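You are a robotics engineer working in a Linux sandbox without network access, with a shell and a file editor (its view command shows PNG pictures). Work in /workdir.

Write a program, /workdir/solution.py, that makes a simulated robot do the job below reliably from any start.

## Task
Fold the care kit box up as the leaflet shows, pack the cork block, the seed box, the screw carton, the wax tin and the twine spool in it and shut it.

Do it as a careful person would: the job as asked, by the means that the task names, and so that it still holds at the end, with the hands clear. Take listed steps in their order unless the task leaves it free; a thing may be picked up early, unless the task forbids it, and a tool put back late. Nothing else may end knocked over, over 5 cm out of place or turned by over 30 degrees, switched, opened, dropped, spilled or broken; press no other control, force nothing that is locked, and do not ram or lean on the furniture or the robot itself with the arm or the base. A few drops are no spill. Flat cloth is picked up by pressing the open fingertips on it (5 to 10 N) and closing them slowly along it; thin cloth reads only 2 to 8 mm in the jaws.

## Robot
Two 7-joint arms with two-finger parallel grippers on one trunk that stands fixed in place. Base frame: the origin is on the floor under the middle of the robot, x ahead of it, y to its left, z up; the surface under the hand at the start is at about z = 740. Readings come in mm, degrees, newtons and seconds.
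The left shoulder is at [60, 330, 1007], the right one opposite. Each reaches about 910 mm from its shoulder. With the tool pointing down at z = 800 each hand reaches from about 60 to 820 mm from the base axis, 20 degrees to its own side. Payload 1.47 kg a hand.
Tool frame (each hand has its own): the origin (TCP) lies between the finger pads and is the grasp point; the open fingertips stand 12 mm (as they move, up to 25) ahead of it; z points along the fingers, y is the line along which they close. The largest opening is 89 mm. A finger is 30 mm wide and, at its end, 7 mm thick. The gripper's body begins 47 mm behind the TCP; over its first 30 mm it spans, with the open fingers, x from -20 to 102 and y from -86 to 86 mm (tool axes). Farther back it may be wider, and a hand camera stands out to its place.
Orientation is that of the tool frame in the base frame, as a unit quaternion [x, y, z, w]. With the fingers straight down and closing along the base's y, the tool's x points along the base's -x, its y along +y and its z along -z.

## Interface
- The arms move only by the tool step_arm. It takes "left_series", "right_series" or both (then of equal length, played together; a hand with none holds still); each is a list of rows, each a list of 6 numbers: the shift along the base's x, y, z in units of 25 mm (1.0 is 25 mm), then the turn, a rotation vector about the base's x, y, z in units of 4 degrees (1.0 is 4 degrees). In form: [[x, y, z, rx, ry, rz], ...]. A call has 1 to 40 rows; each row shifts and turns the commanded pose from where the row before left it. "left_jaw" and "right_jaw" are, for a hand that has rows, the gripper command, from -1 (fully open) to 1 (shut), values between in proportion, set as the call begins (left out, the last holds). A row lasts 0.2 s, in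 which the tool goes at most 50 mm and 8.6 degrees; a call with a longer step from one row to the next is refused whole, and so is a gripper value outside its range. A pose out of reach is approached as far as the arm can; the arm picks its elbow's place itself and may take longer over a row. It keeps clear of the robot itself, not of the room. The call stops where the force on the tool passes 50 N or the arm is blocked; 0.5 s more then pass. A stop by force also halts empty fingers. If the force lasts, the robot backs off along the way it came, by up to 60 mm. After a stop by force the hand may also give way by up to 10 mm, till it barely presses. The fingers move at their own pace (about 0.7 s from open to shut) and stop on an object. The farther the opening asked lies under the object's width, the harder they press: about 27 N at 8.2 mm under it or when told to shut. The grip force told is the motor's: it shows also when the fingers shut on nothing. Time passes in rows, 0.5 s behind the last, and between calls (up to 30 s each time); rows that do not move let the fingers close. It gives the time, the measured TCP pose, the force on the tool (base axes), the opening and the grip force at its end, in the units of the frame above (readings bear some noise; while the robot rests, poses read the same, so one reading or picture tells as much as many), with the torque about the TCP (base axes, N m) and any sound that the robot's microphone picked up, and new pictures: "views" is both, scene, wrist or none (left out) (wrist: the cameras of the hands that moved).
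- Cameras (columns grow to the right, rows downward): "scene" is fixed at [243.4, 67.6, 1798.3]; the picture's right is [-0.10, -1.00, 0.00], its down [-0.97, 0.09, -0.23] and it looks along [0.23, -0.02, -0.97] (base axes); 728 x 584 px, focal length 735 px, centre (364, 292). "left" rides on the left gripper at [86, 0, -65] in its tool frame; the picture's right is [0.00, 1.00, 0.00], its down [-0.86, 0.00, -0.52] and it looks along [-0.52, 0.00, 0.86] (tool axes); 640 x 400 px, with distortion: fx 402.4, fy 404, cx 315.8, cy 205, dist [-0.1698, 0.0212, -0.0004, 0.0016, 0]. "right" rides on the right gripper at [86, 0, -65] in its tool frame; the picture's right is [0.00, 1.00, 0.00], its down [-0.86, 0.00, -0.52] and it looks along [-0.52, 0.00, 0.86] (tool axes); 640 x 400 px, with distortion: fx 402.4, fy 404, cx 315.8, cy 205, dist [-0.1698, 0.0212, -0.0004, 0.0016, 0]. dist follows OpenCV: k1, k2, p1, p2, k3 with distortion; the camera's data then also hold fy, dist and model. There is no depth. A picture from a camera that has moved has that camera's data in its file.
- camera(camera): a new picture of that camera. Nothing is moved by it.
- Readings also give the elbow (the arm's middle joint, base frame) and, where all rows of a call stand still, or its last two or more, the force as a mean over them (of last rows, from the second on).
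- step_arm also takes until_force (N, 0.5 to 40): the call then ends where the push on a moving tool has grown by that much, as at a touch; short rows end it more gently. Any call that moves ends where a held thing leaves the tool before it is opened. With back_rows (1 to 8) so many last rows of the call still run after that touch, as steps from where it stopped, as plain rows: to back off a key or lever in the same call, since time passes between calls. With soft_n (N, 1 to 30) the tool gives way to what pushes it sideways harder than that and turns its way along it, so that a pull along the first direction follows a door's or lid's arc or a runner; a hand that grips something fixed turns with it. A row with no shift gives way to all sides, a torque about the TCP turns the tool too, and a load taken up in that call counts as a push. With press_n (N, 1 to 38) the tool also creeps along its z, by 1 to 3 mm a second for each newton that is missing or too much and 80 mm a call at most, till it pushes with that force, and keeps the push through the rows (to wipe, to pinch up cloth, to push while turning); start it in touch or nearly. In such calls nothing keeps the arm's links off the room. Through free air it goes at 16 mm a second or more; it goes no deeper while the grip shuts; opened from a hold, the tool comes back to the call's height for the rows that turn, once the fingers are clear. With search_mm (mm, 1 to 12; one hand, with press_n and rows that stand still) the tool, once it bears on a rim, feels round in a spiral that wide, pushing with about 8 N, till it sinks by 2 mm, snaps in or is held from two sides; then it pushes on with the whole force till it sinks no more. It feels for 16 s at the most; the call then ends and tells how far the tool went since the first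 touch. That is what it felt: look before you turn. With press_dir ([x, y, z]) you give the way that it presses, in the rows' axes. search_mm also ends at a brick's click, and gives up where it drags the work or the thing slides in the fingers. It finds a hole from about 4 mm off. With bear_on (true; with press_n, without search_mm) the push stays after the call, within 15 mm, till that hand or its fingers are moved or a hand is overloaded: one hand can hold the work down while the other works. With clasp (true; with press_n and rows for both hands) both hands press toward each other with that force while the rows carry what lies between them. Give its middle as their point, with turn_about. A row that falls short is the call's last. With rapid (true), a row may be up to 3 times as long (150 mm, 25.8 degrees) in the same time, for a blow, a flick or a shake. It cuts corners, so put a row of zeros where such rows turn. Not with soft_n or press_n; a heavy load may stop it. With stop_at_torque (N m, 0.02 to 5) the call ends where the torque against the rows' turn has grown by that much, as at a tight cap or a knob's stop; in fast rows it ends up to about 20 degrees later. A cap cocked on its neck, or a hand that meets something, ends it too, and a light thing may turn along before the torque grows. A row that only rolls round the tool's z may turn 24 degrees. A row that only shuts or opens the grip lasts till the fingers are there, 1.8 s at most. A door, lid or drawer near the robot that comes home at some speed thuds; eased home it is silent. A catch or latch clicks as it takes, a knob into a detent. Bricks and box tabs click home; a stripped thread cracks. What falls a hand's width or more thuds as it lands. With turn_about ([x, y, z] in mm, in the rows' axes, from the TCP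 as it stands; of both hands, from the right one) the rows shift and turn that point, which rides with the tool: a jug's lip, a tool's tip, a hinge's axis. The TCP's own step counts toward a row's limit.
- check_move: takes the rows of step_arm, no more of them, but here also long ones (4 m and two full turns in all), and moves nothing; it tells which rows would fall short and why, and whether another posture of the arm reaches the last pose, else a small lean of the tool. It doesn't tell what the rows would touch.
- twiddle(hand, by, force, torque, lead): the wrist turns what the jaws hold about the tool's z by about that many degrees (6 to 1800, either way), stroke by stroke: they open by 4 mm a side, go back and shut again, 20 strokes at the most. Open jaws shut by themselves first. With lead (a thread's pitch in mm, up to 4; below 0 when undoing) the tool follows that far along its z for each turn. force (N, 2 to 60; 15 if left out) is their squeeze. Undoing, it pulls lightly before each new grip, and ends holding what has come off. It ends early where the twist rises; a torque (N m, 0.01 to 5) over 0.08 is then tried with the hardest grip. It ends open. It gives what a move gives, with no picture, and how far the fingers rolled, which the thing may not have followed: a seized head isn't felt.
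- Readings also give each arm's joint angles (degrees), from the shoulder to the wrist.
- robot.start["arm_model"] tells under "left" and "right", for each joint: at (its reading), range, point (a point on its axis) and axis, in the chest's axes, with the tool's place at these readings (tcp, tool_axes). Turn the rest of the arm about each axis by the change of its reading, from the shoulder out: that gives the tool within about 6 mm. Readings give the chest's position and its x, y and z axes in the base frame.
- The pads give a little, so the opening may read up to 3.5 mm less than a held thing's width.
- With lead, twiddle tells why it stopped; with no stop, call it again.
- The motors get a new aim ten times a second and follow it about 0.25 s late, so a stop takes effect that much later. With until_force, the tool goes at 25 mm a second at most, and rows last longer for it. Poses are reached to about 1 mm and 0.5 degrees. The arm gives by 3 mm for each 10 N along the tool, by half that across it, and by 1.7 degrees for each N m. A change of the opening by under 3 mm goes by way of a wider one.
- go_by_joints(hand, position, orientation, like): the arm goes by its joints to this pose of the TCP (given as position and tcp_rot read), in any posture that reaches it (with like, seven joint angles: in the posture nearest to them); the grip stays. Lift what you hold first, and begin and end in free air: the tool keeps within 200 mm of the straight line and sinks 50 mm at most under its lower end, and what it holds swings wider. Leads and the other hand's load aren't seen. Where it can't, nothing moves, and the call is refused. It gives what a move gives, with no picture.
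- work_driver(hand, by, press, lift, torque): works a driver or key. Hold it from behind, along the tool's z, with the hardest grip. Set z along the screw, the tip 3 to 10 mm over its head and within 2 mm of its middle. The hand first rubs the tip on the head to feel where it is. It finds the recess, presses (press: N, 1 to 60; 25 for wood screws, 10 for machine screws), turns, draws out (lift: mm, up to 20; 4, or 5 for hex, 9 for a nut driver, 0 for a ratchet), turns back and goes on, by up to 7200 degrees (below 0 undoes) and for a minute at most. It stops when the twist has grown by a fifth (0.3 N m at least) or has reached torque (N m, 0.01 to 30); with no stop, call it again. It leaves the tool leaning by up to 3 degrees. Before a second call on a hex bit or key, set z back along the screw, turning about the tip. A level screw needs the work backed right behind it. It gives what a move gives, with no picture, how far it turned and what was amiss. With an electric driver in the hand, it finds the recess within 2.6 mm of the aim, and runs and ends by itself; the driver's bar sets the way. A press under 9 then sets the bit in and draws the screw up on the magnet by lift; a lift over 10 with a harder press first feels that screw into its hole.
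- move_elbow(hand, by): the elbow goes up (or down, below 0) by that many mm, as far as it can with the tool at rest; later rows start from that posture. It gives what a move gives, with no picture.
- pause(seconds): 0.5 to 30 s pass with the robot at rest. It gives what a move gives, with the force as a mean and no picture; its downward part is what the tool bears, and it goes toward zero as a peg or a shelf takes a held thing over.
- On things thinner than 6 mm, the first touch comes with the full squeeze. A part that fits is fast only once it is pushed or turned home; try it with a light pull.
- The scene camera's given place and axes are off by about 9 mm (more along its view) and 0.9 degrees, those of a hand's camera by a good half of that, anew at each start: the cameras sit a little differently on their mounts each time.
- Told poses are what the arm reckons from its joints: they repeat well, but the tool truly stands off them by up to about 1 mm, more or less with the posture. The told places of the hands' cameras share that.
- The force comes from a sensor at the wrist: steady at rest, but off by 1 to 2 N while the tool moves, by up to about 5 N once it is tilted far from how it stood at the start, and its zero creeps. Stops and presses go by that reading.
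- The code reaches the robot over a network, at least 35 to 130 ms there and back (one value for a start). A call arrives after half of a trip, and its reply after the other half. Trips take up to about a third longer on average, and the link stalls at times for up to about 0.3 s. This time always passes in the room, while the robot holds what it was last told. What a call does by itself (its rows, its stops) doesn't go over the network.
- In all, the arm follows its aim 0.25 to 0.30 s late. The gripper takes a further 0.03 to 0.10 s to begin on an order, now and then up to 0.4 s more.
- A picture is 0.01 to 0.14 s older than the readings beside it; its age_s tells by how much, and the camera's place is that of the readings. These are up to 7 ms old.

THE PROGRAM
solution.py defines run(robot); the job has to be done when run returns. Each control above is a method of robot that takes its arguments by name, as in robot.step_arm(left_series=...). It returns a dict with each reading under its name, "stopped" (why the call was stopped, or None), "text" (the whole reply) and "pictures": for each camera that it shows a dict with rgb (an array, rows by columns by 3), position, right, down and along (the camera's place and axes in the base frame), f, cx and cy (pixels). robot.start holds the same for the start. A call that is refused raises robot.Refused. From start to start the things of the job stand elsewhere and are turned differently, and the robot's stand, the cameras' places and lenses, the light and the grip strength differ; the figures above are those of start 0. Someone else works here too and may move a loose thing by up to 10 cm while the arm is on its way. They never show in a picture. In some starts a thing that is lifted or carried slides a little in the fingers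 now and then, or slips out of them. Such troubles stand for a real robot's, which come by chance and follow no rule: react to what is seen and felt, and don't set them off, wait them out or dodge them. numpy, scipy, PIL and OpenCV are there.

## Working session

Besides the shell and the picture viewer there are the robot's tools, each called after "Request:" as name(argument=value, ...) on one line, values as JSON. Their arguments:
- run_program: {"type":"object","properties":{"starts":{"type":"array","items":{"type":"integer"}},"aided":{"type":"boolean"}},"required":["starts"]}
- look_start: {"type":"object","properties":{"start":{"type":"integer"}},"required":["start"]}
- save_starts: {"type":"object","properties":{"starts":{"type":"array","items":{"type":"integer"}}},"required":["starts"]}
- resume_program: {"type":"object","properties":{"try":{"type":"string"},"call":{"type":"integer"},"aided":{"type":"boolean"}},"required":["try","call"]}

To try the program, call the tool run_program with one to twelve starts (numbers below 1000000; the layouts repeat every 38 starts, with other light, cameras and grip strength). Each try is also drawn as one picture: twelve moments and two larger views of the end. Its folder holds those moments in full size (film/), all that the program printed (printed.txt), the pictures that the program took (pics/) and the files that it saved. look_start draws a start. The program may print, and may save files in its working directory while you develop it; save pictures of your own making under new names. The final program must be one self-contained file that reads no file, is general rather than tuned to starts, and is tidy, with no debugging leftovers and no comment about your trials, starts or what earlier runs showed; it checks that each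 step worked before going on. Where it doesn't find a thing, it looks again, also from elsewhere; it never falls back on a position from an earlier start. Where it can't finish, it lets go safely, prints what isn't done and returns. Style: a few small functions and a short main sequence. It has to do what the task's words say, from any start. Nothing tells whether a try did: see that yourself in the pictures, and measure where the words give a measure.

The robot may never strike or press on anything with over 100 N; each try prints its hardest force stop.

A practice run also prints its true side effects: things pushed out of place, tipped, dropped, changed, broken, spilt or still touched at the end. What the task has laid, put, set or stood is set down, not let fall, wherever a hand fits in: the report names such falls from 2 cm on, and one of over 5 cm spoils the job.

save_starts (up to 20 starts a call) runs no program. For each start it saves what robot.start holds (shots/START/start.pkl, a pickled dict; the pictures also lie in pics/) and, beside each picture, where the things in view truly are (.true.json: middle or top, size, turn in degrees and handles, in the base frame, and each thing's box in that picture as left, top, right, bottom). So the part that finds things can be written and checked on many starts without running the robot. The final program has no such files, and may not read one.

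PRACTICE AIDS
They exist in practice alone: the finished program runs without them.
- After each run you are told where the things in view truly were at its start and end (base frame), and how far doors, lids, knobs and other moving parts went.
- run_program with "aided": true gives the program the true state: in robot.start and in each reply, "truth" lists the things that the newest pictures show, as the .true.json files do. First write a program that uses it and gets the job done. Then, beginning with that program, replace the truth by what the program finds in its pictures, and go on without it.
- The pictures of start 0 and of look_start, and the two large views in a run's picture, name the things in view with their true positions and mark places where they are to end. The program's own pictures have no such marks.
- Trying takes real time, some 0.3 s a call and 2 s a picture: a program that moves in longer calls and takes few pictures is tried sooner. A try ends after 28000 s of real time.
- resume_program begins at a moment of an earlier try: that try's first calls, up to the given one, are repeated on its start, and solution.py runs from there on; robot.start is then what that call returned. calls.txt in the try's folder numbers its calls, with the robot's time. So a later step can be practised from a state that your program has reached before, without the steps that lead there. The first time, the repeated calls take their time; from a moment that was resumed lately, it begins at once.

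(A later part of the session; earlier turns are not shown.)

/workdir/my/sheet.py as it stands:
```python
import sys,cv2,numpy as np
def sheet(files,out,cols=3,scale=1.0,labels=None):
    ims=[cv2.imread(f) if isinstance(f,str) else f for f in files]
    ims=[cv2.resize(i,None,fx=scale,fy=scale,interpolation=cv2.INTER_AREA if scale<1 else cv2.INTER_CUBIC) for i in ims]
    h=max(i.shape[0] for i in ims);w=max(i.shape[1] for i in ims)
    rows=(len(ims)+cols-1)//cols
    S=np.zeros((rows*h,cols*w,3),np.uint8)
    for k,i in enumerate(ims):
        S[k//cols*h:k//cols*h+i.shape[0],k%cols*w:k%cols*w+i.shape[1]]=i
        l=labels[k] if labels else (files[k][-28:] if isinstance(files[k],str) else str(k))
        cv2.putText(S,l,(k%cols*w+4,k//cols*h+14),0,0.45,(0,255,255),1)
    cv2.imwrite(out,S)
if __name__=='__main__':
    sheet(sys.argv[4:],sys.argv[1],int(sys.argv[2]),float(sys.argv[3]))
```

View /workdir/my/s1.png

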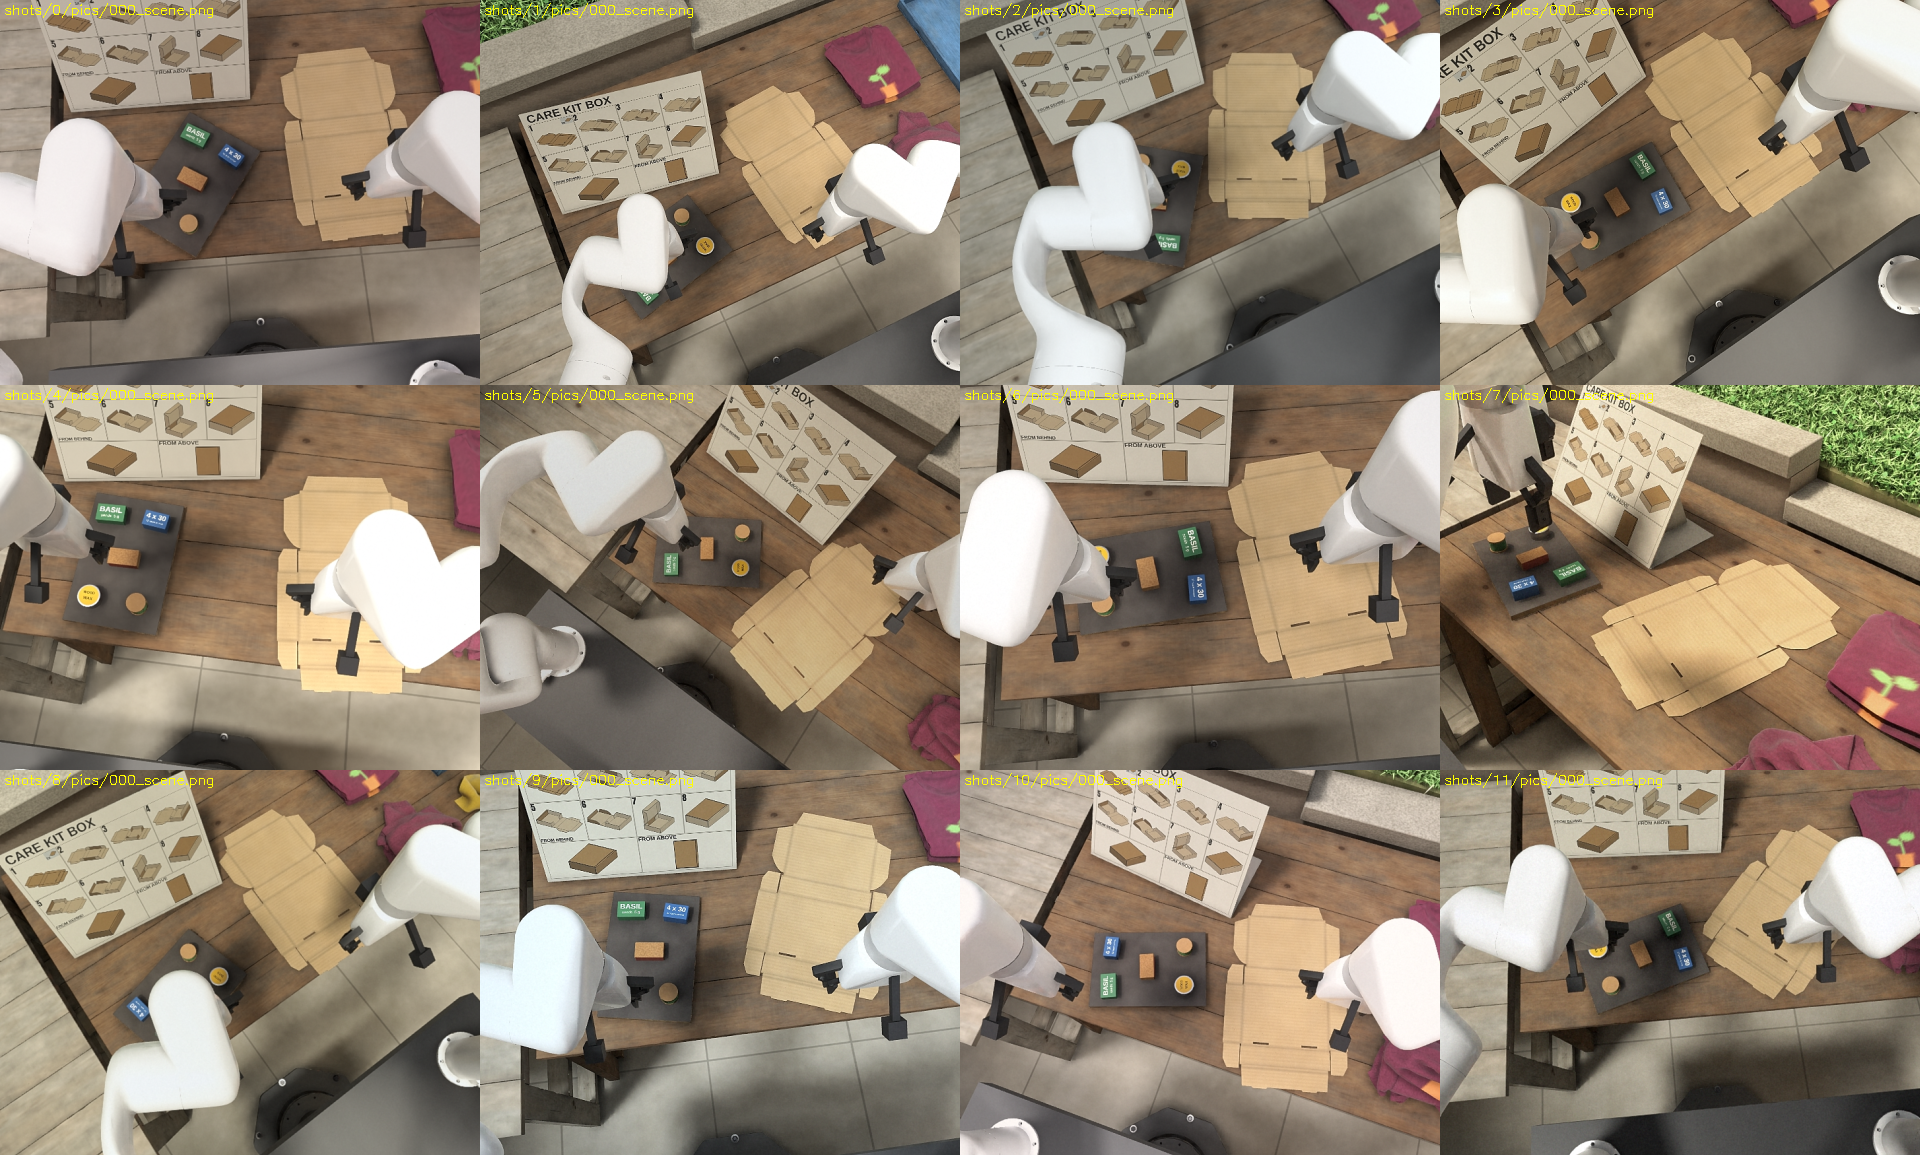

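View /workdir/my/s2.png

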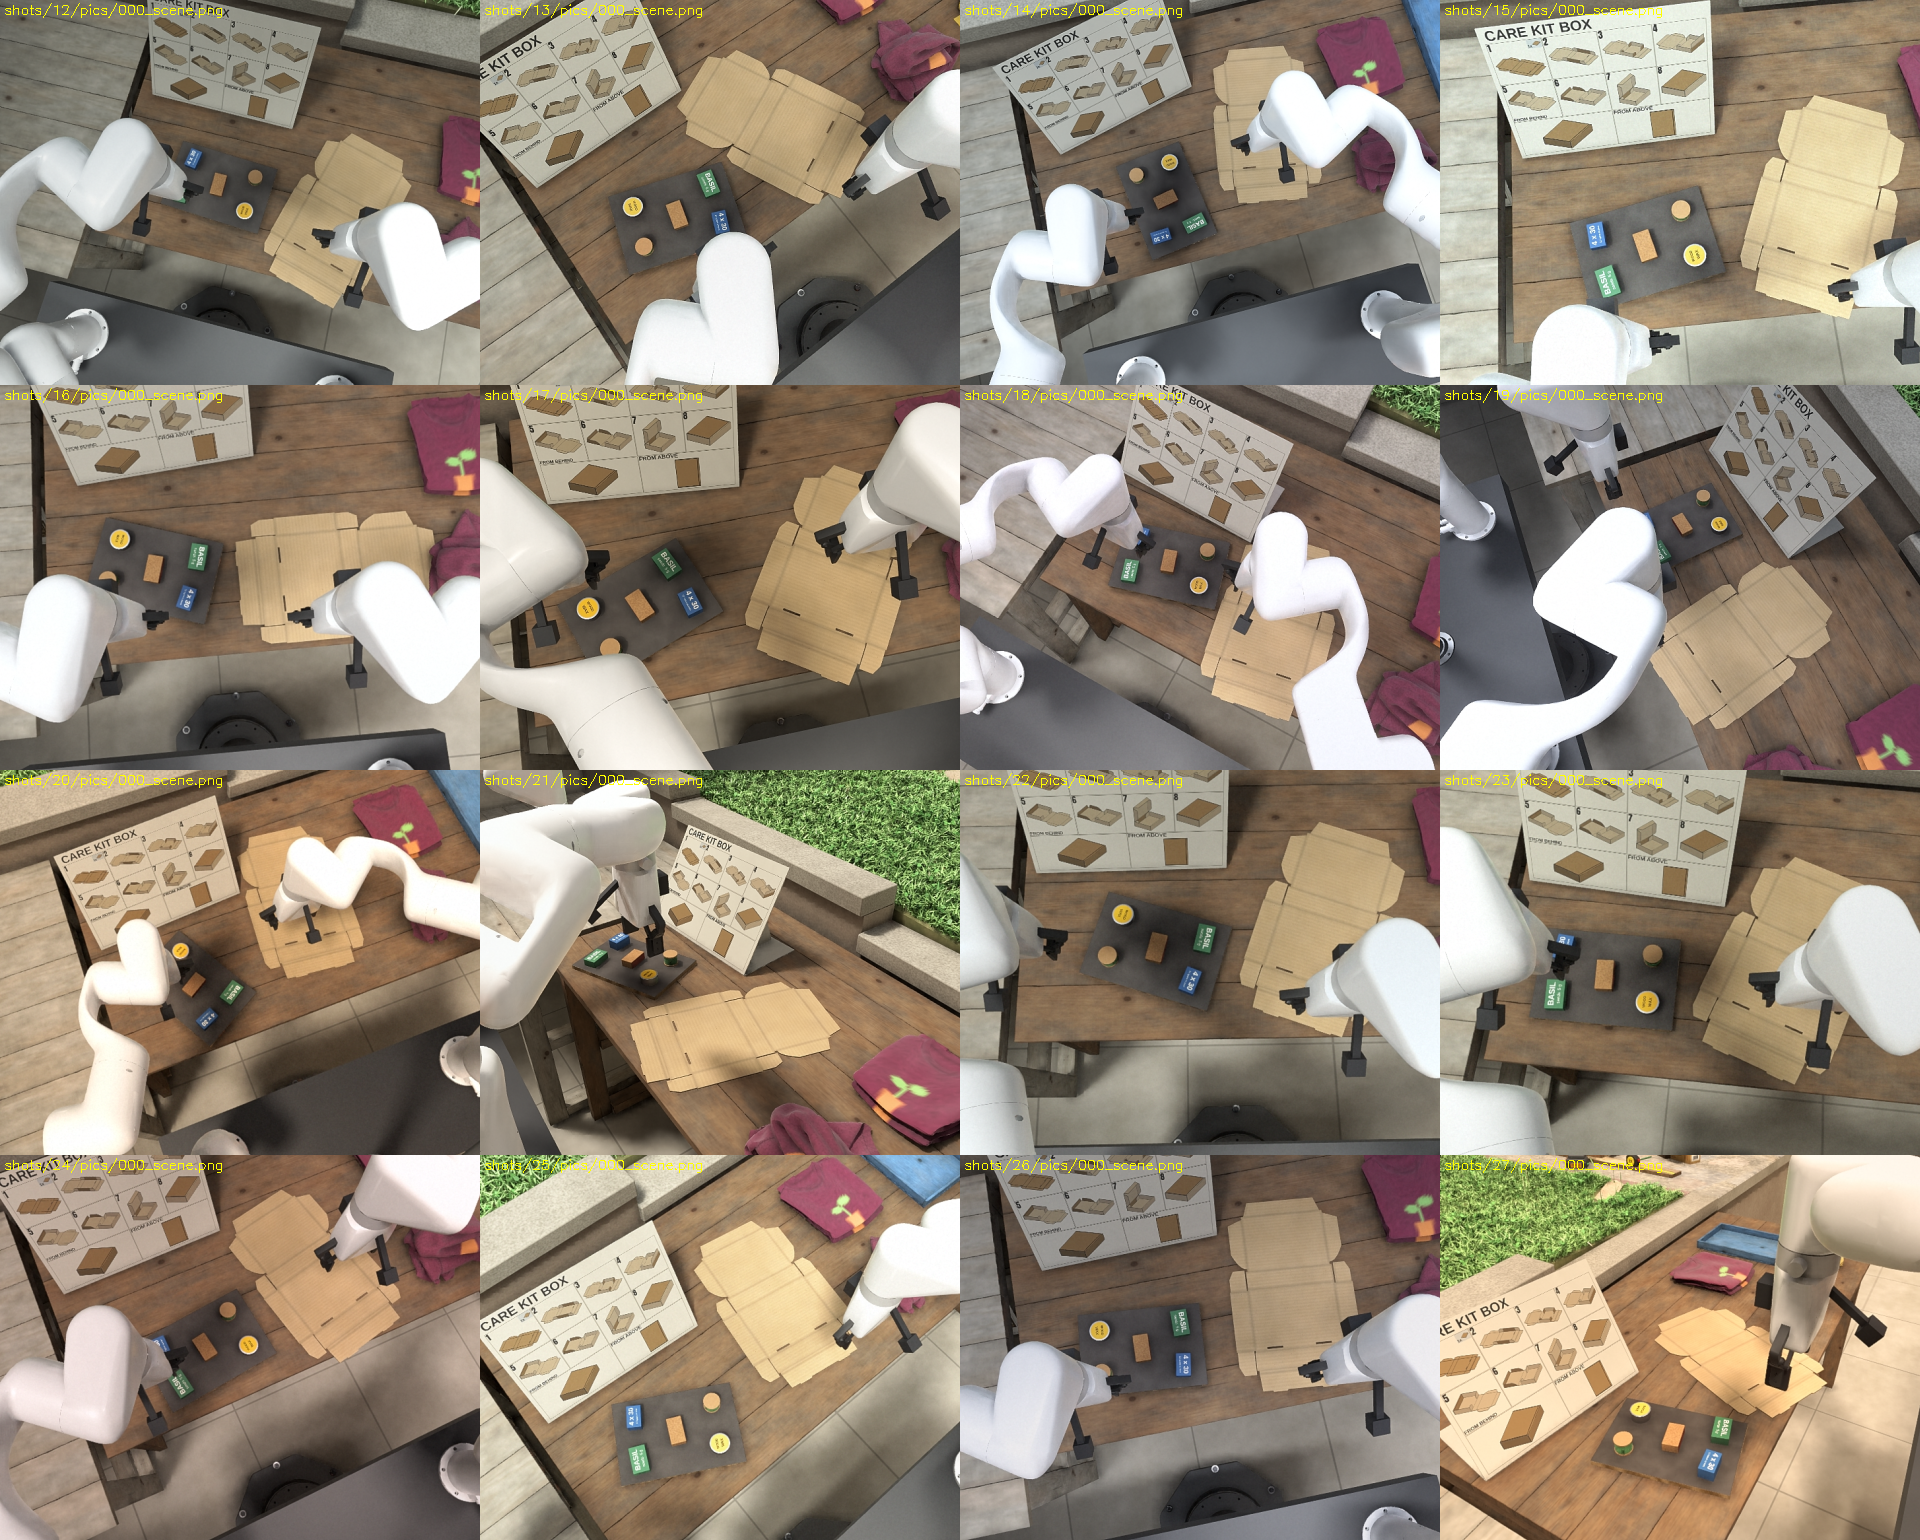

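```bash
cd /workdir; python3 -c "
import json,pickle
names=set()
for i in range(28):
    d={}
    for c in ['scene','right','left']:
        for t in json.load(open(f'shots/{i}/pics/000_{c}.true.json'))['things']: d[t['name']]=t
    names|=set(d)
    s=pickle.load(open(f'shots/{i}/start.pkl','rb'))
    b=d['care kit box'];g=d.get('goods board',{})
    print(i,b['centre'],b['size'],b['yaw'],'board',g.get('centre'),g.get('yaw'),[ (d[n]['centre'][:2]) if n in d else None for n in ['cork block']], s['left_position'],s['right_position'],s['chest position'])
print(names)
"
```

```text
0 [555.0, -219.0, 741.0] [203.0, 148.0, 3.0] -88.0 board [541.0, 145.0, 746.0] -125.0 [[543.0, 144.0]] [414.1, 207.2, 1070.8] [422.5, -188.5, 1050.4] [0.1, -0.1, 1007.0]
1 [579.0, -211.0, 741.0] [203.0, 148.0, 3.0] -83.0 board [548.0, 213.0, 746.0] 13.0 [[547.0, 215.0]] [482.3, 230.2, 986.0] [376.5, -108.2, 1067.4] [-0.1, -0.0, 1007.0]
2 [544.0, -78.0, 741.0] [203.0, 148.0, 3.0] -115.0 board [541.0, 225.0, 746.0] 55.0 [[539.0, 226.0]] [473.5, 262.1, 1007.6] [456.1, -76.9, 1004.0] [-0.0, 0.1, 1006.8]
3 [530.0, -230.0, 741.0] [203.0, 148.0, 3.0] -90.0 board [558.0, 105.0, 746.0] 176.0 [[557.0, 103.0]] [486.1, 220.9, 993.0] [418.0, -198.0, 1083.5] [-0.0, 0.1, 1007.0]
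4 [501.0, -241.0, 741.0] [203.0, 148.0, 3.0] -85.0 board [540.0, 222.0, 746.0] -93.0 [[542.0, 221.0]] [474.6, 245.7, 992.2] [427.6, -177.6, 1013.7] [-0.1, -0.2, 1007.1]
5 [447.0, -149.0, 741.0] [203.0, 148.0, 3.0] -103.0 board [491.0, 182.0, 746.0] 32.0 [[489.0, 184.0]] [410.7, 212.6, 1038.9] [590.6, -228.6, 986.4] [-0.0, 0.1, 1006.8]
6 [490.0, -221.0, 741.0] [203.0, 148.0, 3.0] -83.0 board [533.0, 111.0, 746.0] -175.0 [[534.0, 109.0]] [425.6, 181.6, 1007.1] [428.3, -175.6, 1073.2] [0.0, -0.1, 1007.0]
7 [592.0, -252.0, 741.0] [203.0, 148.0, 3.0] -107.0 board [515.0, 143.0, 746.0] 164.0 [[515.0, 141.0]] [597.3, 193.9, 977.2] [368.1, -132.6, 1079.0] [-0.2, 0.0, 1006.9]
8 [580.0, -281.0, 741.0] [203.0, 148.0, 3.0] -91.0 board [577.0, 126.0, 746.0] 16.0 [[577.0, 128.0]] [443.1, 133.0, 1018.5] [411.2, -213.0, 1038.0] [-0.1, 0.0, 1007.0]
9 [617.0, -219.0, 741.0] [203.0, 148.0, 3.0] -110.0 board [608.0, 144.0, 746.0] -101.0 [[610.0, 144.0]] [449.5, 200.7, 1001.3] [422.8, -189.1, 1044.9] [-0.2, -0.2, 1007.1]
10 [533.0, -159.0, 741.0] [203.0, 148.0, 3.0] -76.0 board None None [[538.0, 192.0]] [380.5, 263.3, 1082.3] [534.6, -209.9, 989.0] [-0.1, -0.0, 1007.1]
11 [580.0, -138.0, 741.0] [203.0, 148.0, 3.0] -131.0 board [523.0, 200.0, 746.0] -164.0 [[524.0, 199.0]] [467.1, 282.7, 1018.2] [449.9, -111.8, 1008.5] [-0.0, 0.0, 1006.9]
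12 [464.0, -236.0, 741.0] [203.0, 148.0, 3.0] -106.0 board [522.0, 88.0, 746.0] -4.0 [[522.0, 90.0]] [435.0, 159.2, 1042.1] [407.4, -220.5, 1054.7] [-0.2, 0.1, 1007.2]
13 [586.0, -117.0, 741.0] [203.0, 148.0, 3.0] -65.0 board [585.0, 237.0, 746.0] 162.0 [[585.0, 235.0]] [391.7, 246.2, 1045.9] [388.7, -51.3, 1060.1] [-0.0, 0.2, 1007.0]
14 [590.0, -160.0, 741.0] [203.0, 148.0, 3.0] -100.0 board [503.0, 154.0, 746.0] 98.0 [[501.0, 154.0]] [444.5, 273.4, 983.5] [528.4, -100.8, 997.8] [-0.0, -0.0, 1007.4]
15 [590.0, -150.0, 741.0] [203.0, 148.0, 3.0] -113.0 board None None [[583.0, 214.0]] [392.9, 245.0, 1081.5] [440.5, -142.4, 993.3] [-0.1, 0.0, 1007.1]
16 [529.0, -213.0, 742.0] [203.0, 148.0, 3.0] -180.0 board [574.0, 142.0, 746.0] 162.0 [[573.0, 140.0]] [437.4, 150.4, 1024.5] [419.3, -197.3, 1039.6] [0.1, 0.0, 1007.0]
17 [418.0, -76.0, 741.0] [203.0, 148.0, 3.0] -123.0 board [460.0, 308.0, 746.0] -159.0 [[460.0, 306.0]] [418.8, 383.8, 1075.5] [387.8, -54.6, 1083.5] [-0.1, 0.1, 1007.0]
18 [448.0, -209.0, 741.0] [203.0, 148.0, 3.0] -80.0 board [513.0, 109.0, 746.0] 15.0 [[512.0, 111.0]] [432.4, 165.9, 993.9] [436.9, -153.2, 1071.0] [0.1, -0.0, 1006.9]
19 [566.0, -283.0, 741.0] [203.0, 148.0, 3.0] -77.0 board [604.0, 77.0, 746.0] 94.0 [[602.0, 77.0]] [447.1, 122.2, 1015.4] [417.5, -198.7, 1059.1] [-0.0, 0.2, 1007.1]
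20 [581.0, -106.0, 741.0] [203.0, 148.0, 3.0] -96.0 board [495.0, 252.0, 746.0] 119.0 [[493.0, 251.0]] [453.5, 330.7, 978.0] [498.7, -13.6, 982.3] [0.1, -0.0, 1006.9]
21 [555.0, -201.0, 741.0] [203.0, 148.0, 3.0] -106.0 board [546.0, 152.0, 746.0] 24.0 [[545.0, 154.0]] [416.7, 202.0, 1022.9] [423.8, -186.6, 1042.4] [0.1, 0.1, 1007.1]
22 [556.0, -148.0, 741.0] [203.0, 148.0, 3.0] -110.0 board [559.0, 198.0, 746.0] 162.0 [[558.0, 196.0]] [474.3, 377.0, 1060.8] [382.6, -82.4, 1074.9] [0.1, -0.1, 1006.9]
23 [570.0, -20.0, 741.0] [203.0, 148.0, 3.0] -110.0 board [553.0, 327.0, 746.0] 0.0 [[553.0, 329.0]] [462.7, 380.9, 1083.5] [462.3, -1.8, 1048.6] [0.0, -0.0, 1007.0]
24 [581.0, -248.0, 741.0] [203.0, 148.0, 3.0] -78.0 board [561.0, 88.0, 746.0] 6.0 [[561.0, 90.0]] [488.2, 216.6, 997.2] [556.2, -223.0, 994.1] [-0.2, -0.0, 1007.0]
25 [622.0, -258.0, 741.0] [203.0, 148.0, 3.0] -98.0 board None None [[558.0, 137.0]] [444.7, 674.3, 1022.7] [432.3, -233.1, 1015.6] [0.1, 0.0, 1007.0]
26 [569.0, -243.0, 741.0] [203.0, 148.0, 3.0] -96.0 board [560.0, 118.0, 746.0] 175.0 [[560.0, 116.0]] [458.0, 202.8, 985.1] [410.1, -214.7, 1060.9] [-0.1, 0.1, 1007.1]
27 [566.0, -110.0, 741.0] [203.0, 148.0, 3.0] -113.0 board None None [[601.0, 216.0]] [392.1, 247.4, 1065.5] [447.0, -119.8, 1057.5] [0.1, 0.0, 1006.9]
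{'wax tin', 'care kit box left back ear', 'care kit box inner wall', 'care kit box lid flap', 'care kit box right lid wing', 'care kit box right side', 'care kit leaflet', 'care kit box', 'goods board', 'care kit box wall top', 'care kit box back wall', 'care kit box inside', 'care kit box front wall', 'cork block', 'care kit box right back ear', 'screw carton', 'care kit box lid', 'care kit box left lid wing', 'care kit box left side', 'care kit box right front ear', 'seed box', 'care kit box left front ear', 'twine spool'}
```

```bash
cd /workdir; python3 -c "
import json,pickle
seen={}
for i in range(28):
    for c in ['scene','right','left']:
        for t in json.load(open(f'shots/{i}/pics/000_{c}.true.json'))['things']:
            if t['name']=='care kit leaflet': print(i,t); break
for i in range(28):
    d={}
    for c in ['scene','right','left']:
        for t in json.load(open(f'shots/{i}/pics/000_{c}.true.json'))['things']: d[t['name']]=t
    if len(d)>=22:
        print(i)
        for t in d.values(): print(t)
        break
"
```

```text
1 {'name': 'care kit leaflet', 'centre': [821.0, 191.0, 873.0], 'size': [420.0, 193.0, 265.0], 'yaw': -99.0, 'tilt': 0, 'foot_top_z': [740.0, 1005.0], 'box': [58, 107, 362, 325]}
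1 {'name': 'care kit leaflet', 'centre': [821.0, 191.0, 873.0], 'size': [420.0, 193.0, 265.0], 'yaw': -99.0, 'tilt': 0, 'foot_top_z': [740.0, 1005.0], 'box': [363, 295, 659, 442]}
1 {'name': 'care kit leaflet', 'centre': [821.0, 191.0, 873.0], 'size': [420.0, 193.0, 265.0], 'yaw': -99.0, 'tilt': 0, 'foot_top_z': [740.0, 1005.0], 'box': [84, 290, 487, 435]}
7 {'name': 'care kit leaflet', 'centre': [793.0, 147.0, 873.0], 'size': [420.0, 193.0, 265.0], 'yaw': -96.0, 'tilt': 0, 'foot_top_z': [740.0, 1005.0], 'box': [169, 0, 415, 281]}
7 {'name': 'care kit leaflet', 'centre': [793.0, 147.0, 873.0], 'size': [420.0, 193.0, 265.0], 'yaw': -96.0, 'tilt': 0, 'foot_top_z': [740.0, 1005.0], 'box': [352, 291, 656, 442]}
7 {'name': 'care kit leaflet', 'centre': [793.0, 147.0, 873.0], 'size': [420.0, 193.0, 265.0], 'yaw': -96.0, 'tilt': 0, 'foot_top_z': [740.0, 1005.0], 'box': [-27, 186, 510, 433]}
```

```bash
cd /workdir; python3 -c "
import json,pickle
import numpy as np
seen={}
for i in range(28):
    d={}
    for c in ['scene','right','left']:
        for t in json.load(open(f'shots/{i}/pics/000_{c}.true.json'))['things']: d[t['name']]=t
    b=d['care kit box']; a=np.radians(b['yaw']+90); R=np.array([[np.cos(a),np.sin(a),0],[-np.sin(a),np.cos(a),0],[0,0,1]])
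    for n,t in d.items():
        if 'pivot' in t:
            seen.setdefault(n,[]).append(np.r_[R@(np.array(t['pivot'])-b['centre']),R@(np.array(t['centre'])-b['centre']),R@t['axis'],t['shut_open'],t['now'], R@(np.array(t['handles'][0])-b['centre']) if 'handles' in t else [0,0,0]])
np.set_printoptions(precision=1,suppress=True,linewidth=200)
for n,v in seen.items(): print(n.ljust(32),len(v),np.mean(v,0))
"
cat > solution.py <<'E'
import numpy as np
from scipy.spatial.transform import Rotation as Rot
def pose(r,h): return np.array(r[h+'_position']),Rot.from_quat(r[h+'_tcp_rot'])
def frame(z,x):
    z=np.array(z,float);z/=np.linalg.norm(z);x=np.array(x,float);x-=z*(x@z);x/=np.linalg.norm(x)
    return Rot.from_matrix(np.c_[x,np.cross(z,x),z])
def go(robot,r,h,p,R,views='wrist',jaw=None):
    p0,R0=pose(r,h);dp=np.array(p)-p0;dr=np.degrees((R*R0.inv()).as_rotvec())
    n=int(max(np.linalg.norm(dp)/35,np.linalg.norm(dr)/7))+1
    kw={h+'_series':[list(np.r_[dp/25/n,dr/4/n])]*n,'views':views}
    if jaw is not None: kw[h+'_jaw']=jaw
    r=robot.step_arm(**kw);print(r['text']);return r
def camto(pos,along,down):
    along=np.array(along,float);along/=np.linalg.norm(along)
    C=frame(along,down)
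    T=frame([-.52,0,.86],[-.86,0,-.52])
    R=C*T.inv()
    return np.array(pos)-R.apply([86,0,-65]),R
def run(robot):
    r=robot.start
    for y in (300,190,90):
        for z,x in ((1060,640),(980,600)):
            p,R=camto([x,y+20,z],[.8,-.12,-.55],[0,0,1])
            r=go(robot,r,'left',p,R)
    p,R=camto([500,190,1100],[.8,-.12,-.55],[0,0,1])
    r=go(robot,r,'left',p,R)
    r=go(robot,r,'left',[400,400,1000],frame([0,0,-1],[-1,0,0]))
    for pos in ([600,-215,1200],[480,-220,980],[680,-200,980],[480,-120,880],[480,-320,880]):
        p,R=camto(pos,[0,0,-1],[1,0,0])
        r=go(robot,r,'right',p,R,'both')
E
```

```text
care kit box wall top            27 [-117.1    0.     0.  -120.7   -0.     0.    -0.     1.     0.    90.     0.     0.     0.     0.     0. ]
care kit box inner wall          27 [-123.9    0.     0.  -145.1    0.     0.    -0.     1.     0.    90.     0.     0.  -158.2   -0.1    0. ]
care kit box front wall          27 [-74.1  -0.    0.  -95.8   0.    0.   -0.    1.    0.   90.    0.    0.    0.    0.    0. ]
care kit box left front ear      26 [ -70.8  123.9    0.   -97.8  122.9    0.     0.     1.     0.    90.     0.     0.  -118.8  114.2    0. ]
care kit box left side           25 [ -0.1 101.5   0.   -0.1 123.3   0.    1.   -0.    0.   90.    0.    0.    0.    0.    0. ]
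care kit box right front ear     25 [ -70.6 -123.7    0.   -97.9 -122.9    0.    -0.     1.     0.    90.     0.     0.  -118.5 -118.8    0. ]
care kit box right side          20 [   0.2 -101.4    0.     0.1 -123.2    0.    -1.    -0.     0.    90.     0.     0.     0.     0.     0. ]
care kit box back wall           25 [73.9  0.  -0.  95.7  0.   0.   0.  -1.   0.  90.   0.   0.   0.   0.   0. ]
care kit box left back ear       12 [ 71.  123.5   0.   95.3 122.6   0.   -0.   -1.    0.   90.    0.    0.  113.6 114.    0. ]
care kit box lid                 1 [117.2  -0.7   0.  187.   -1.    0.   -0.   -1.    0.   90.    0.    0.    0.    0.    0. ]
care kit box right lid wing      2 [ 186.9  -96.7    0.5  189.8 -113.1    0.5   -1.    -0.    -0.    90.     0.     0.   198.6 -123.3    0.5]
care kit box right back ear      7 [  71.1 -123.3   -0.1   95.5 -122.5   -0.1    0.    -1.     0.    90.     0.     0.   113.5 -118.4   -0.1]
care kit box lid flap            1 [255.9  -1.5   0.  273.4  -1.5   0.   -0.   -1.    0.   90.    0.    0.  282.6  -1.5   0. ]
care kit box left lid wing       1 [187.3  95.6   0.  189.5 112.5   0.    1.   -0.    0.   90.    0.    0.  199.4 123.    0. ]
```

Request:
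run_program(starts=[1], aided=true)

```text
start 1: the program ran to its end; ended at 26 s after 13 calls; force stops 0; side effects: none; picture: runs/003_start1/film.png
truly, at the start (base frame, mm): care kit box middle [579.0, -211.0, 741.0], turned -83.0 degrees; cork block middle [547.0, 215.0, 763.0], turned 16.0 degrees; care kit box inside top [581.0, -210.0, 743.0], turned -83.0 degrees; seed box middle [480.0, 292.0, 762.0], turned 17.0 degrees; screw carton middle [574.0, 312.0, 765.0], turned 8.0 degrees; wax tin middle [521.0, 117.0, 763.0], turned 13.0 degrees; twine spool middle [614.0, 138.0, 767.0], turned 13.0 degrees; goods board middle [548.0, 213.0, 746.0], turned 13.0 degrees; care kit box left front ear middle [467.0, -100.0, 741.0], turned to -0.0 degrees (shut 90.0, open 0.0); care kit box inner wall middle [435.0, -228.0, 741.0], turned to 0.0 degrees (shut 90.0, open 0.0); care kit box wall top middle [459.0, -225.0, 741.0], turned to -0.0 degrees (shut 90.0, open 0.0); care kit box front wall middle [484.0, -222.0, 741.0], turned to -0.0 degrees (shut 90.0, open 0.0); care kit leaflet middle [821.0, 191.0, 873.0], turned -99.0 degrees; care kit box left side middle [564.0, -88.0, 741.0], turned to 0.0 degrees (shut 90.0, open 0.0); care kit box right front ear middle [496.0, -344.0, 741.0], turned to -0.0 degrees (shut 90.0, open 0.0); care kit box left back ear middle [659.0, -77.0, 741.0], turned to 0.0 degrees (shut 90.0, open 0.0)
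truly, at the end (base frame, mm): care kit box middle [579.0, -211.0, 741.0], turned -83.0 degrees; cork block middle [547.0, 215.0, 763.0], turned 16.0 degrees; care kit box inside top [581.0, -210.0, 743.0], turned -83.0 degrees; seed box middle [480.0, 292.0, 762.0], turned 17.0 degrees; screw carton middle [574.0, 312.0, 765.0], turned 8.0 degrees; wax tin middle [521.0, 117.0, 763.0], turned 13.0 degrees; twine spool middle [614.0, 138.0, 767.0], turned 13.0 degrees; care kit box right front ear middle [496.0, -344.0, 741.0], turned to -0.0 degrees (shut 90.0, open 0.0); care kit box right side middle [594.0, -333.0, 741.0], turned to 0.0 degrees (shut 90.0, open 0.0); care kit box front wall middle [484.0, -222.0, 741.0], turned to -0.0 degrees (shut 90.0, open 0.0); care kit box wall top middle [459.0, -225.0, 741.0], turned to -0.0 degrees (shut 90.0, open 0.0); care kit box inner wall middle [435.0, -228.0, 741.0], turned to 0.0 degrees (shut 90.0, open 0.0); care kit box right back ear middle [688.0, -321.0, 741.0], turned to 0.0 degrees (shut 90.0, open 0.0); care kit box back wall middle [674.0, -199.0, 741.0], turned to -0.0 degrees (shut 90.0, open 0.0); purple t-shirt middle [515.0, -526.0, 766.0], its own corners (two of the hem, then the upper outer ends) [[427.0, -479.0, 742.0], [543.0, -597.0, 742.0], [562.0, -575.0, 756.0], [493.0, -452.0, 741.0]], the middle of its top edge [622.0, -591.0, 748.0], 20% lying open; care kit box left front ear middle [467.0, -100.0, 741.0], turned to -0.0 degrees (shut 90.0, open 0.0)
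truly, parts that move: care kit box left front ear turns from 90 (shut) to 0 (open) degrees: -0 at the start, -0 to -0 on the way, -0 at the end; care kit box inner wall turns from 90 (shut) to 0 (open) degrees: 0 at the start, 0 to 0 on the way, 0 at the end; care kit box wall top turns from 90 (shut) to 0 (open) degrees: -0 at the start, -0 to -0 on the way, -0 at the end; care kit box front wall turns from 90 (shut) to 0 (open) degrees: -0 at the start, -0 to -0 on the way, -0 at the end; care kit box left side turns from 90 (shut) to 0 (open) degrees: 0 at the start, 0 to 0 on the way, 0 at the end; care kit box right front ear turns from 90 (shut) to 0 (open) degrees: -0 at the start, -0 to -0 on the way, -0 at the end; care kit box left back ear turns from 90 (shut) to 0 (open) degrees: 0 at the start, 0 to 0 on the way, 0 at the end; care kit box left lid wing turns from 90 (shut) to 0 (open) degrees: 0 at the start, 0 to 0 on the way, 0 at the end
0.0001, 0.0, 1.0]]
t: 22.2
left_position: [400.1, 399.7, 1000.9]
left_tcp_rot: [-0.001, 1.0, 0.0, 0.001]
left_contact_force: [0.1, 0.2, -0.6]
left_wrist_torque: [-0.05, 0.03, 0.0]
left_finger_gap: 88.7
left_grip_force: 0.0
left_joint angles: [61.6, -51.6, -53.4, 132.5, -39.1, 85.6, -154.8]
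left_elbow: [-2.9, 535.1, 1214.1]
right_position: [624.2, -209.6, 879.9]
right_tcp_rot: [0.001, 0.963, -0.002, -0.268]
right_contact_force: [0.1, 0.3, -0.7]
right_wrist_torque: [-0.05, 0.06, 0.02]
right_finger_gap: 88.7
right_grip_force: 0.1
right_joint angles: [12.1, 67.3, -10.0, 26.2, 13.5, 117.7, -171.3]
right_elbow: [346.1, -278.0, 1072.0]
right hand out of reach, approached as far as the arm can: row 4 (row 4: the arm is stretched; short by 29.0 mm and 0.0 degrees)
right joints allow a turn about the tool's z of: [350.0, 0.0]
chest position: [-0.1, -0.0, 1007.0]
chest axes: [[1.0, 0.0, 0.0], [0.0, 1.0, 0.0], [0.0, 0.0, 1.0]]
t: 24.1
left_position: [400.0, 399.9, 1001.0]
left_tcp_rot: [-0.001, 1.0, 0.0, 0.0]
left_contact_force: [-0.2, 0.0, -0.2]
left_wrist_torque: [0.0, -0.04, 0.01]
left_finger_gap: 88.7
left_grip_force: 0.1
left_joint angles: [61.6, -51.6, -53.4, 132.5, -39.1, 85.6, -154.8]
left_elbow: [-2.9, 535.1, 1214.1]
right_position: [519.6, -120.8, 779.4]
right_tcp_rot: [0.0, 0.963, 0.001, -0.268]
right_contact_force: [-0.2, 0.4, -0.4]
right_wrist_torque: [-0.05, 0.02, 0.03]
right_finger_gap: 88.7
right_grip_force: 0.0
right_joint angles: [26.5, 44.3, -9.1, 84.4, 15.9, 82.1, -168.1]
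right_elbow: [279.8, -228.9, 1180.0]
right joints allow a turn about the tool's z of: [360.0, -10.0]
chest position: [-0.1, -0.0, 1007.0]
chest axes: [[1.0, 0.0, 0.0], [0.0, 1.0, 0.0], [0.0, 0.0, 1.0]]
t: 26.1
left_position: [400.0, 399.5, 1001.0]
left_tcp_rot: [-0.001, 1.0, 0.0, 0.001]
left_contact_force: [-0.1, -0.2, -0.3]
left_wrist_torque: [0.03, -0.01, 0.01]
left_finger_gap: 88.7
left_grip_force: 0.0
left_joint angles: [61.6, -51.6, -53.4, 132.5, -39.1, 85.6, -154.8]
left_elbow: [-2.9, 535.1, 1214.1]
right_position: [521.0, -319.8, 780.1]
right_tcp_rot: [0.0, 0.963, 0.001, -0.268]
right_contact_force: [0.1, 0.5, -0.4]
right_wrist_torque: [-0.07, 0.05, 0.04]
right_finger_gap: 88.7
right_grip_force: 0.1
right_joint angles: [-7.4, 38.0, 10.2, 95.4, -5.1, 78.3, -175.2]
right_elbow: [279.8, -349.0, 1206.0]
right joints allow a turn about the tool's z of: [360.0, 0.0]
chest position: [-0.1, -0.1, 1007.0]
chest axes: [[1.0, -0.0001, 0.0], [0.0001, 1.0, 0.0001], [0.0, -0.0001, 1.0]]
```

```bash
cd /workdir; ls -R runs/003_start1; cat runs/003_start1/calls.txt | cut -c1-200; python3 -c "
import cv2,glob,sys
sys.path.insert(0,'my')
from sheet import sheet
f=sorted(glob.glob('runs/003_start1/pics/*left.png'))
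sheet([cv2.rotate(cv2.imread(x),cv2.ROTATE_180) for x in f[:9]],'my/a.png',3,1.0)
"
```

```text
runs/003_start1:
calls.txt
film
film.png
pics
printed.txt
solution.py

runs/003_start1/film:
00_0s.png
01_6s.png
02_6s.png
03_11s.png
04_18s.png
05_21s.png
06_21s.png
07_22s.png
08_24s.png
09_26s.png
10_26s.png
11_26s.png

runs/003_start1/pics:
000_left.json
000_left.png
000_right.json
000_right.png
000_scene.json
000_scene.png
001_left.json
001_left.png
002_left.json
002_left.png
003_left.json
003_left.png
005_left.json
005_left.png
006_left.json
006_left.png
007_left.json
007_left.png
009_left.json
009_left.png
010_left.json
010_left.png
011_right.json
011_right.png
011_scene.json
011_scene.png
012_right.json
012_right.png
012_scene.json
012_scene.png
013_right.json
013_right.png
013_scene.json
013_scene.png
014_right.json
014_right.png
014_scene.json
014_scene.png
015_right.json
015_right.png
015_scene.json
015_scene.png
1 2.4 s step_arm
2 3.7 s step_arm
3 6.2 s step_arm
4 8.3 s step_arm
5 10.0 s step_arm
6 11.3 s step_arm
7 13.4 s step_arm
8 15.9 s step_arm
9 18.4 s step_arm
10 20.7 s step_arm
11 22.2 s step_arm
12 24.1 s step_arm
13 26.1 s step_arm
```

View /workdir/my/a.png

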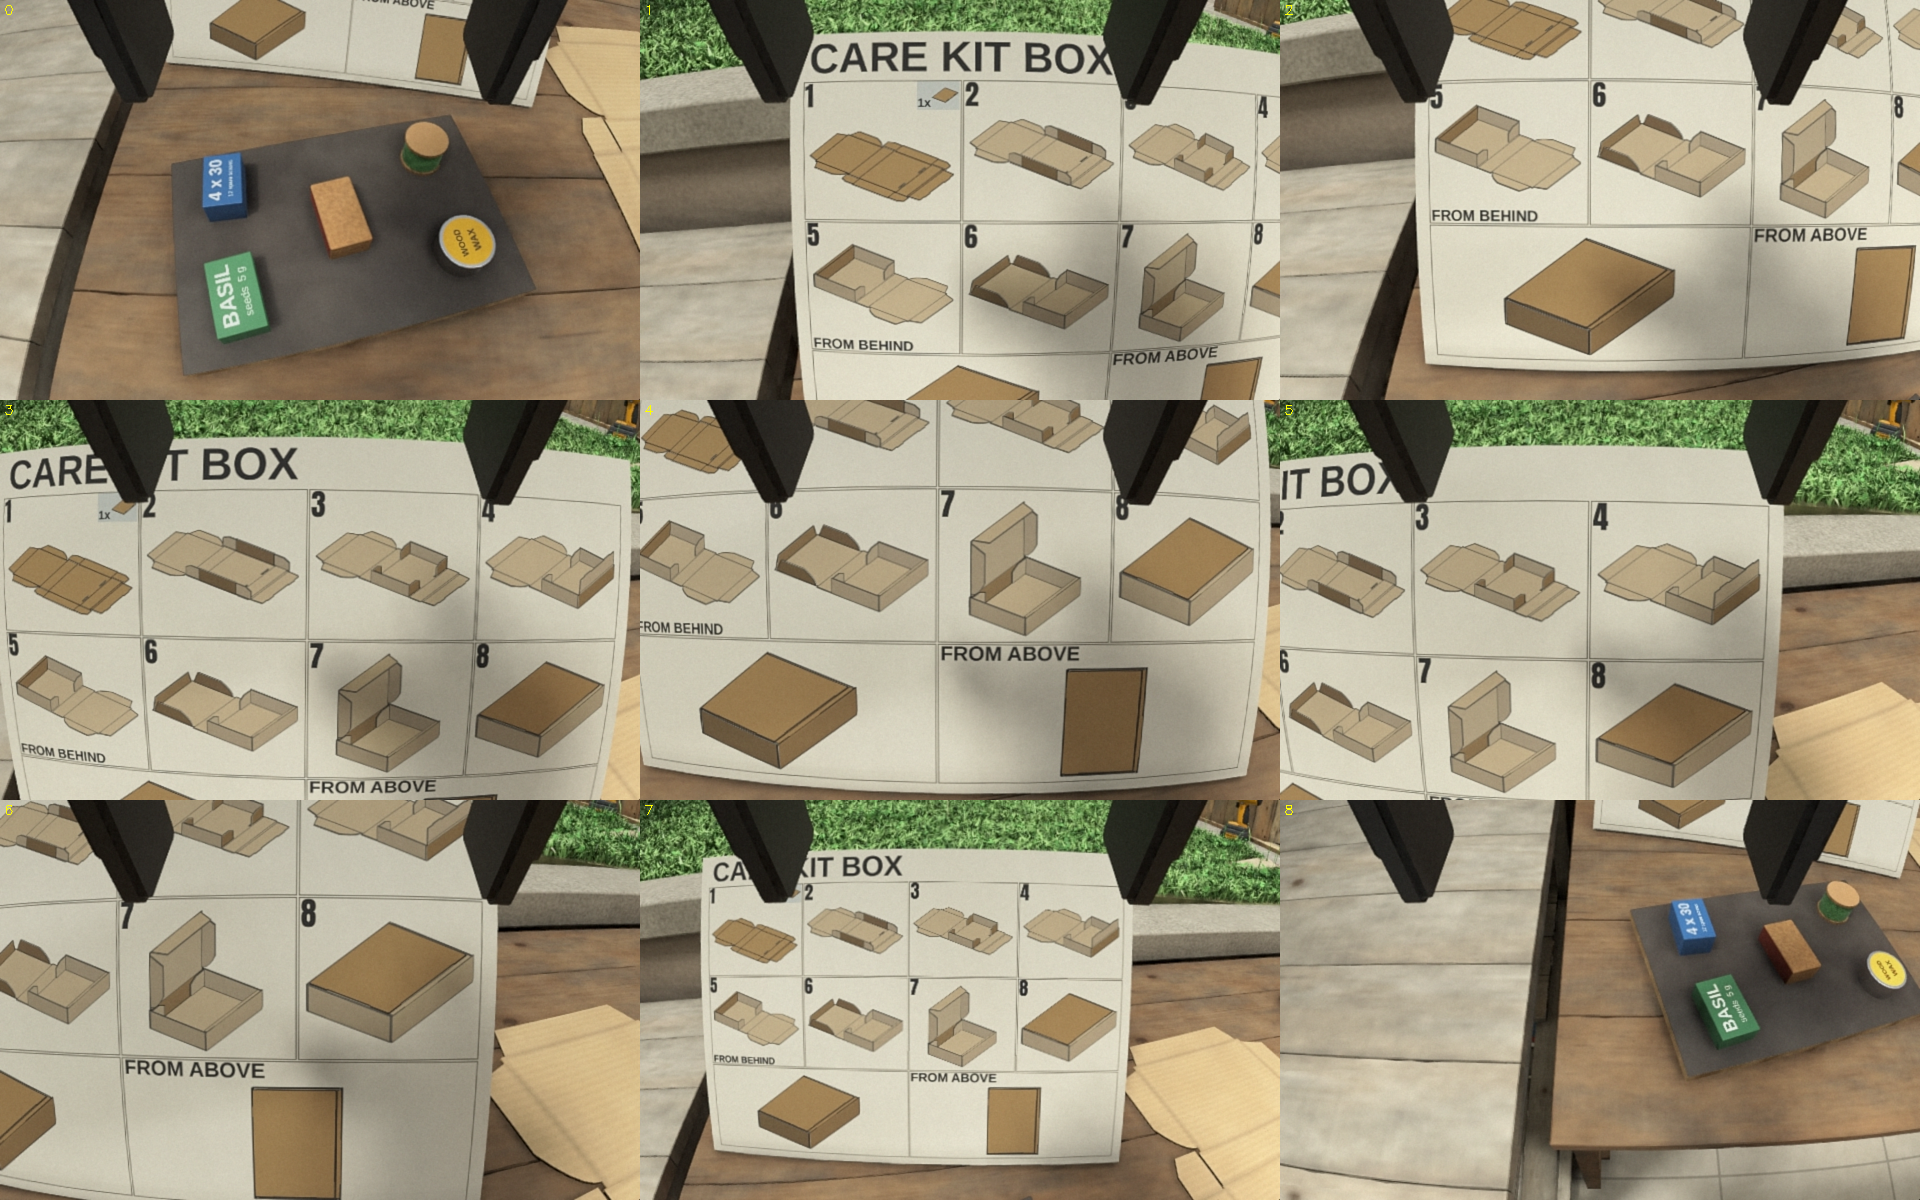

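```bash
cd /workdir; python3 -c "
import cv2,glob,sys
sys.path.insert(0,'my')
from sheet import sheet
f=sorted(glob.glob('runs/003_start1/pics/*left.png'))
I=[cv2.rotate(cv2.imread(x),cv2.ROTATE_180) for x in f]
def c(k,x,y): return I[k][y:y+140,x:x+170]
sheet([c(1,160,90),c(1,320,90),c(3,305,100),c(5,310,110),c(2,145,85),c(2,305,85),c(6,120,110),c(6,305,110)],'my/a.png',4,2.8)
sheet(sorted(glob.glob('runs/003_start1/pics/01[1-5]_right.png'))+['runs/003_start1/pics/013_scene.png'],'my/b.png',3,1)
"
```

```text
(no output)
```

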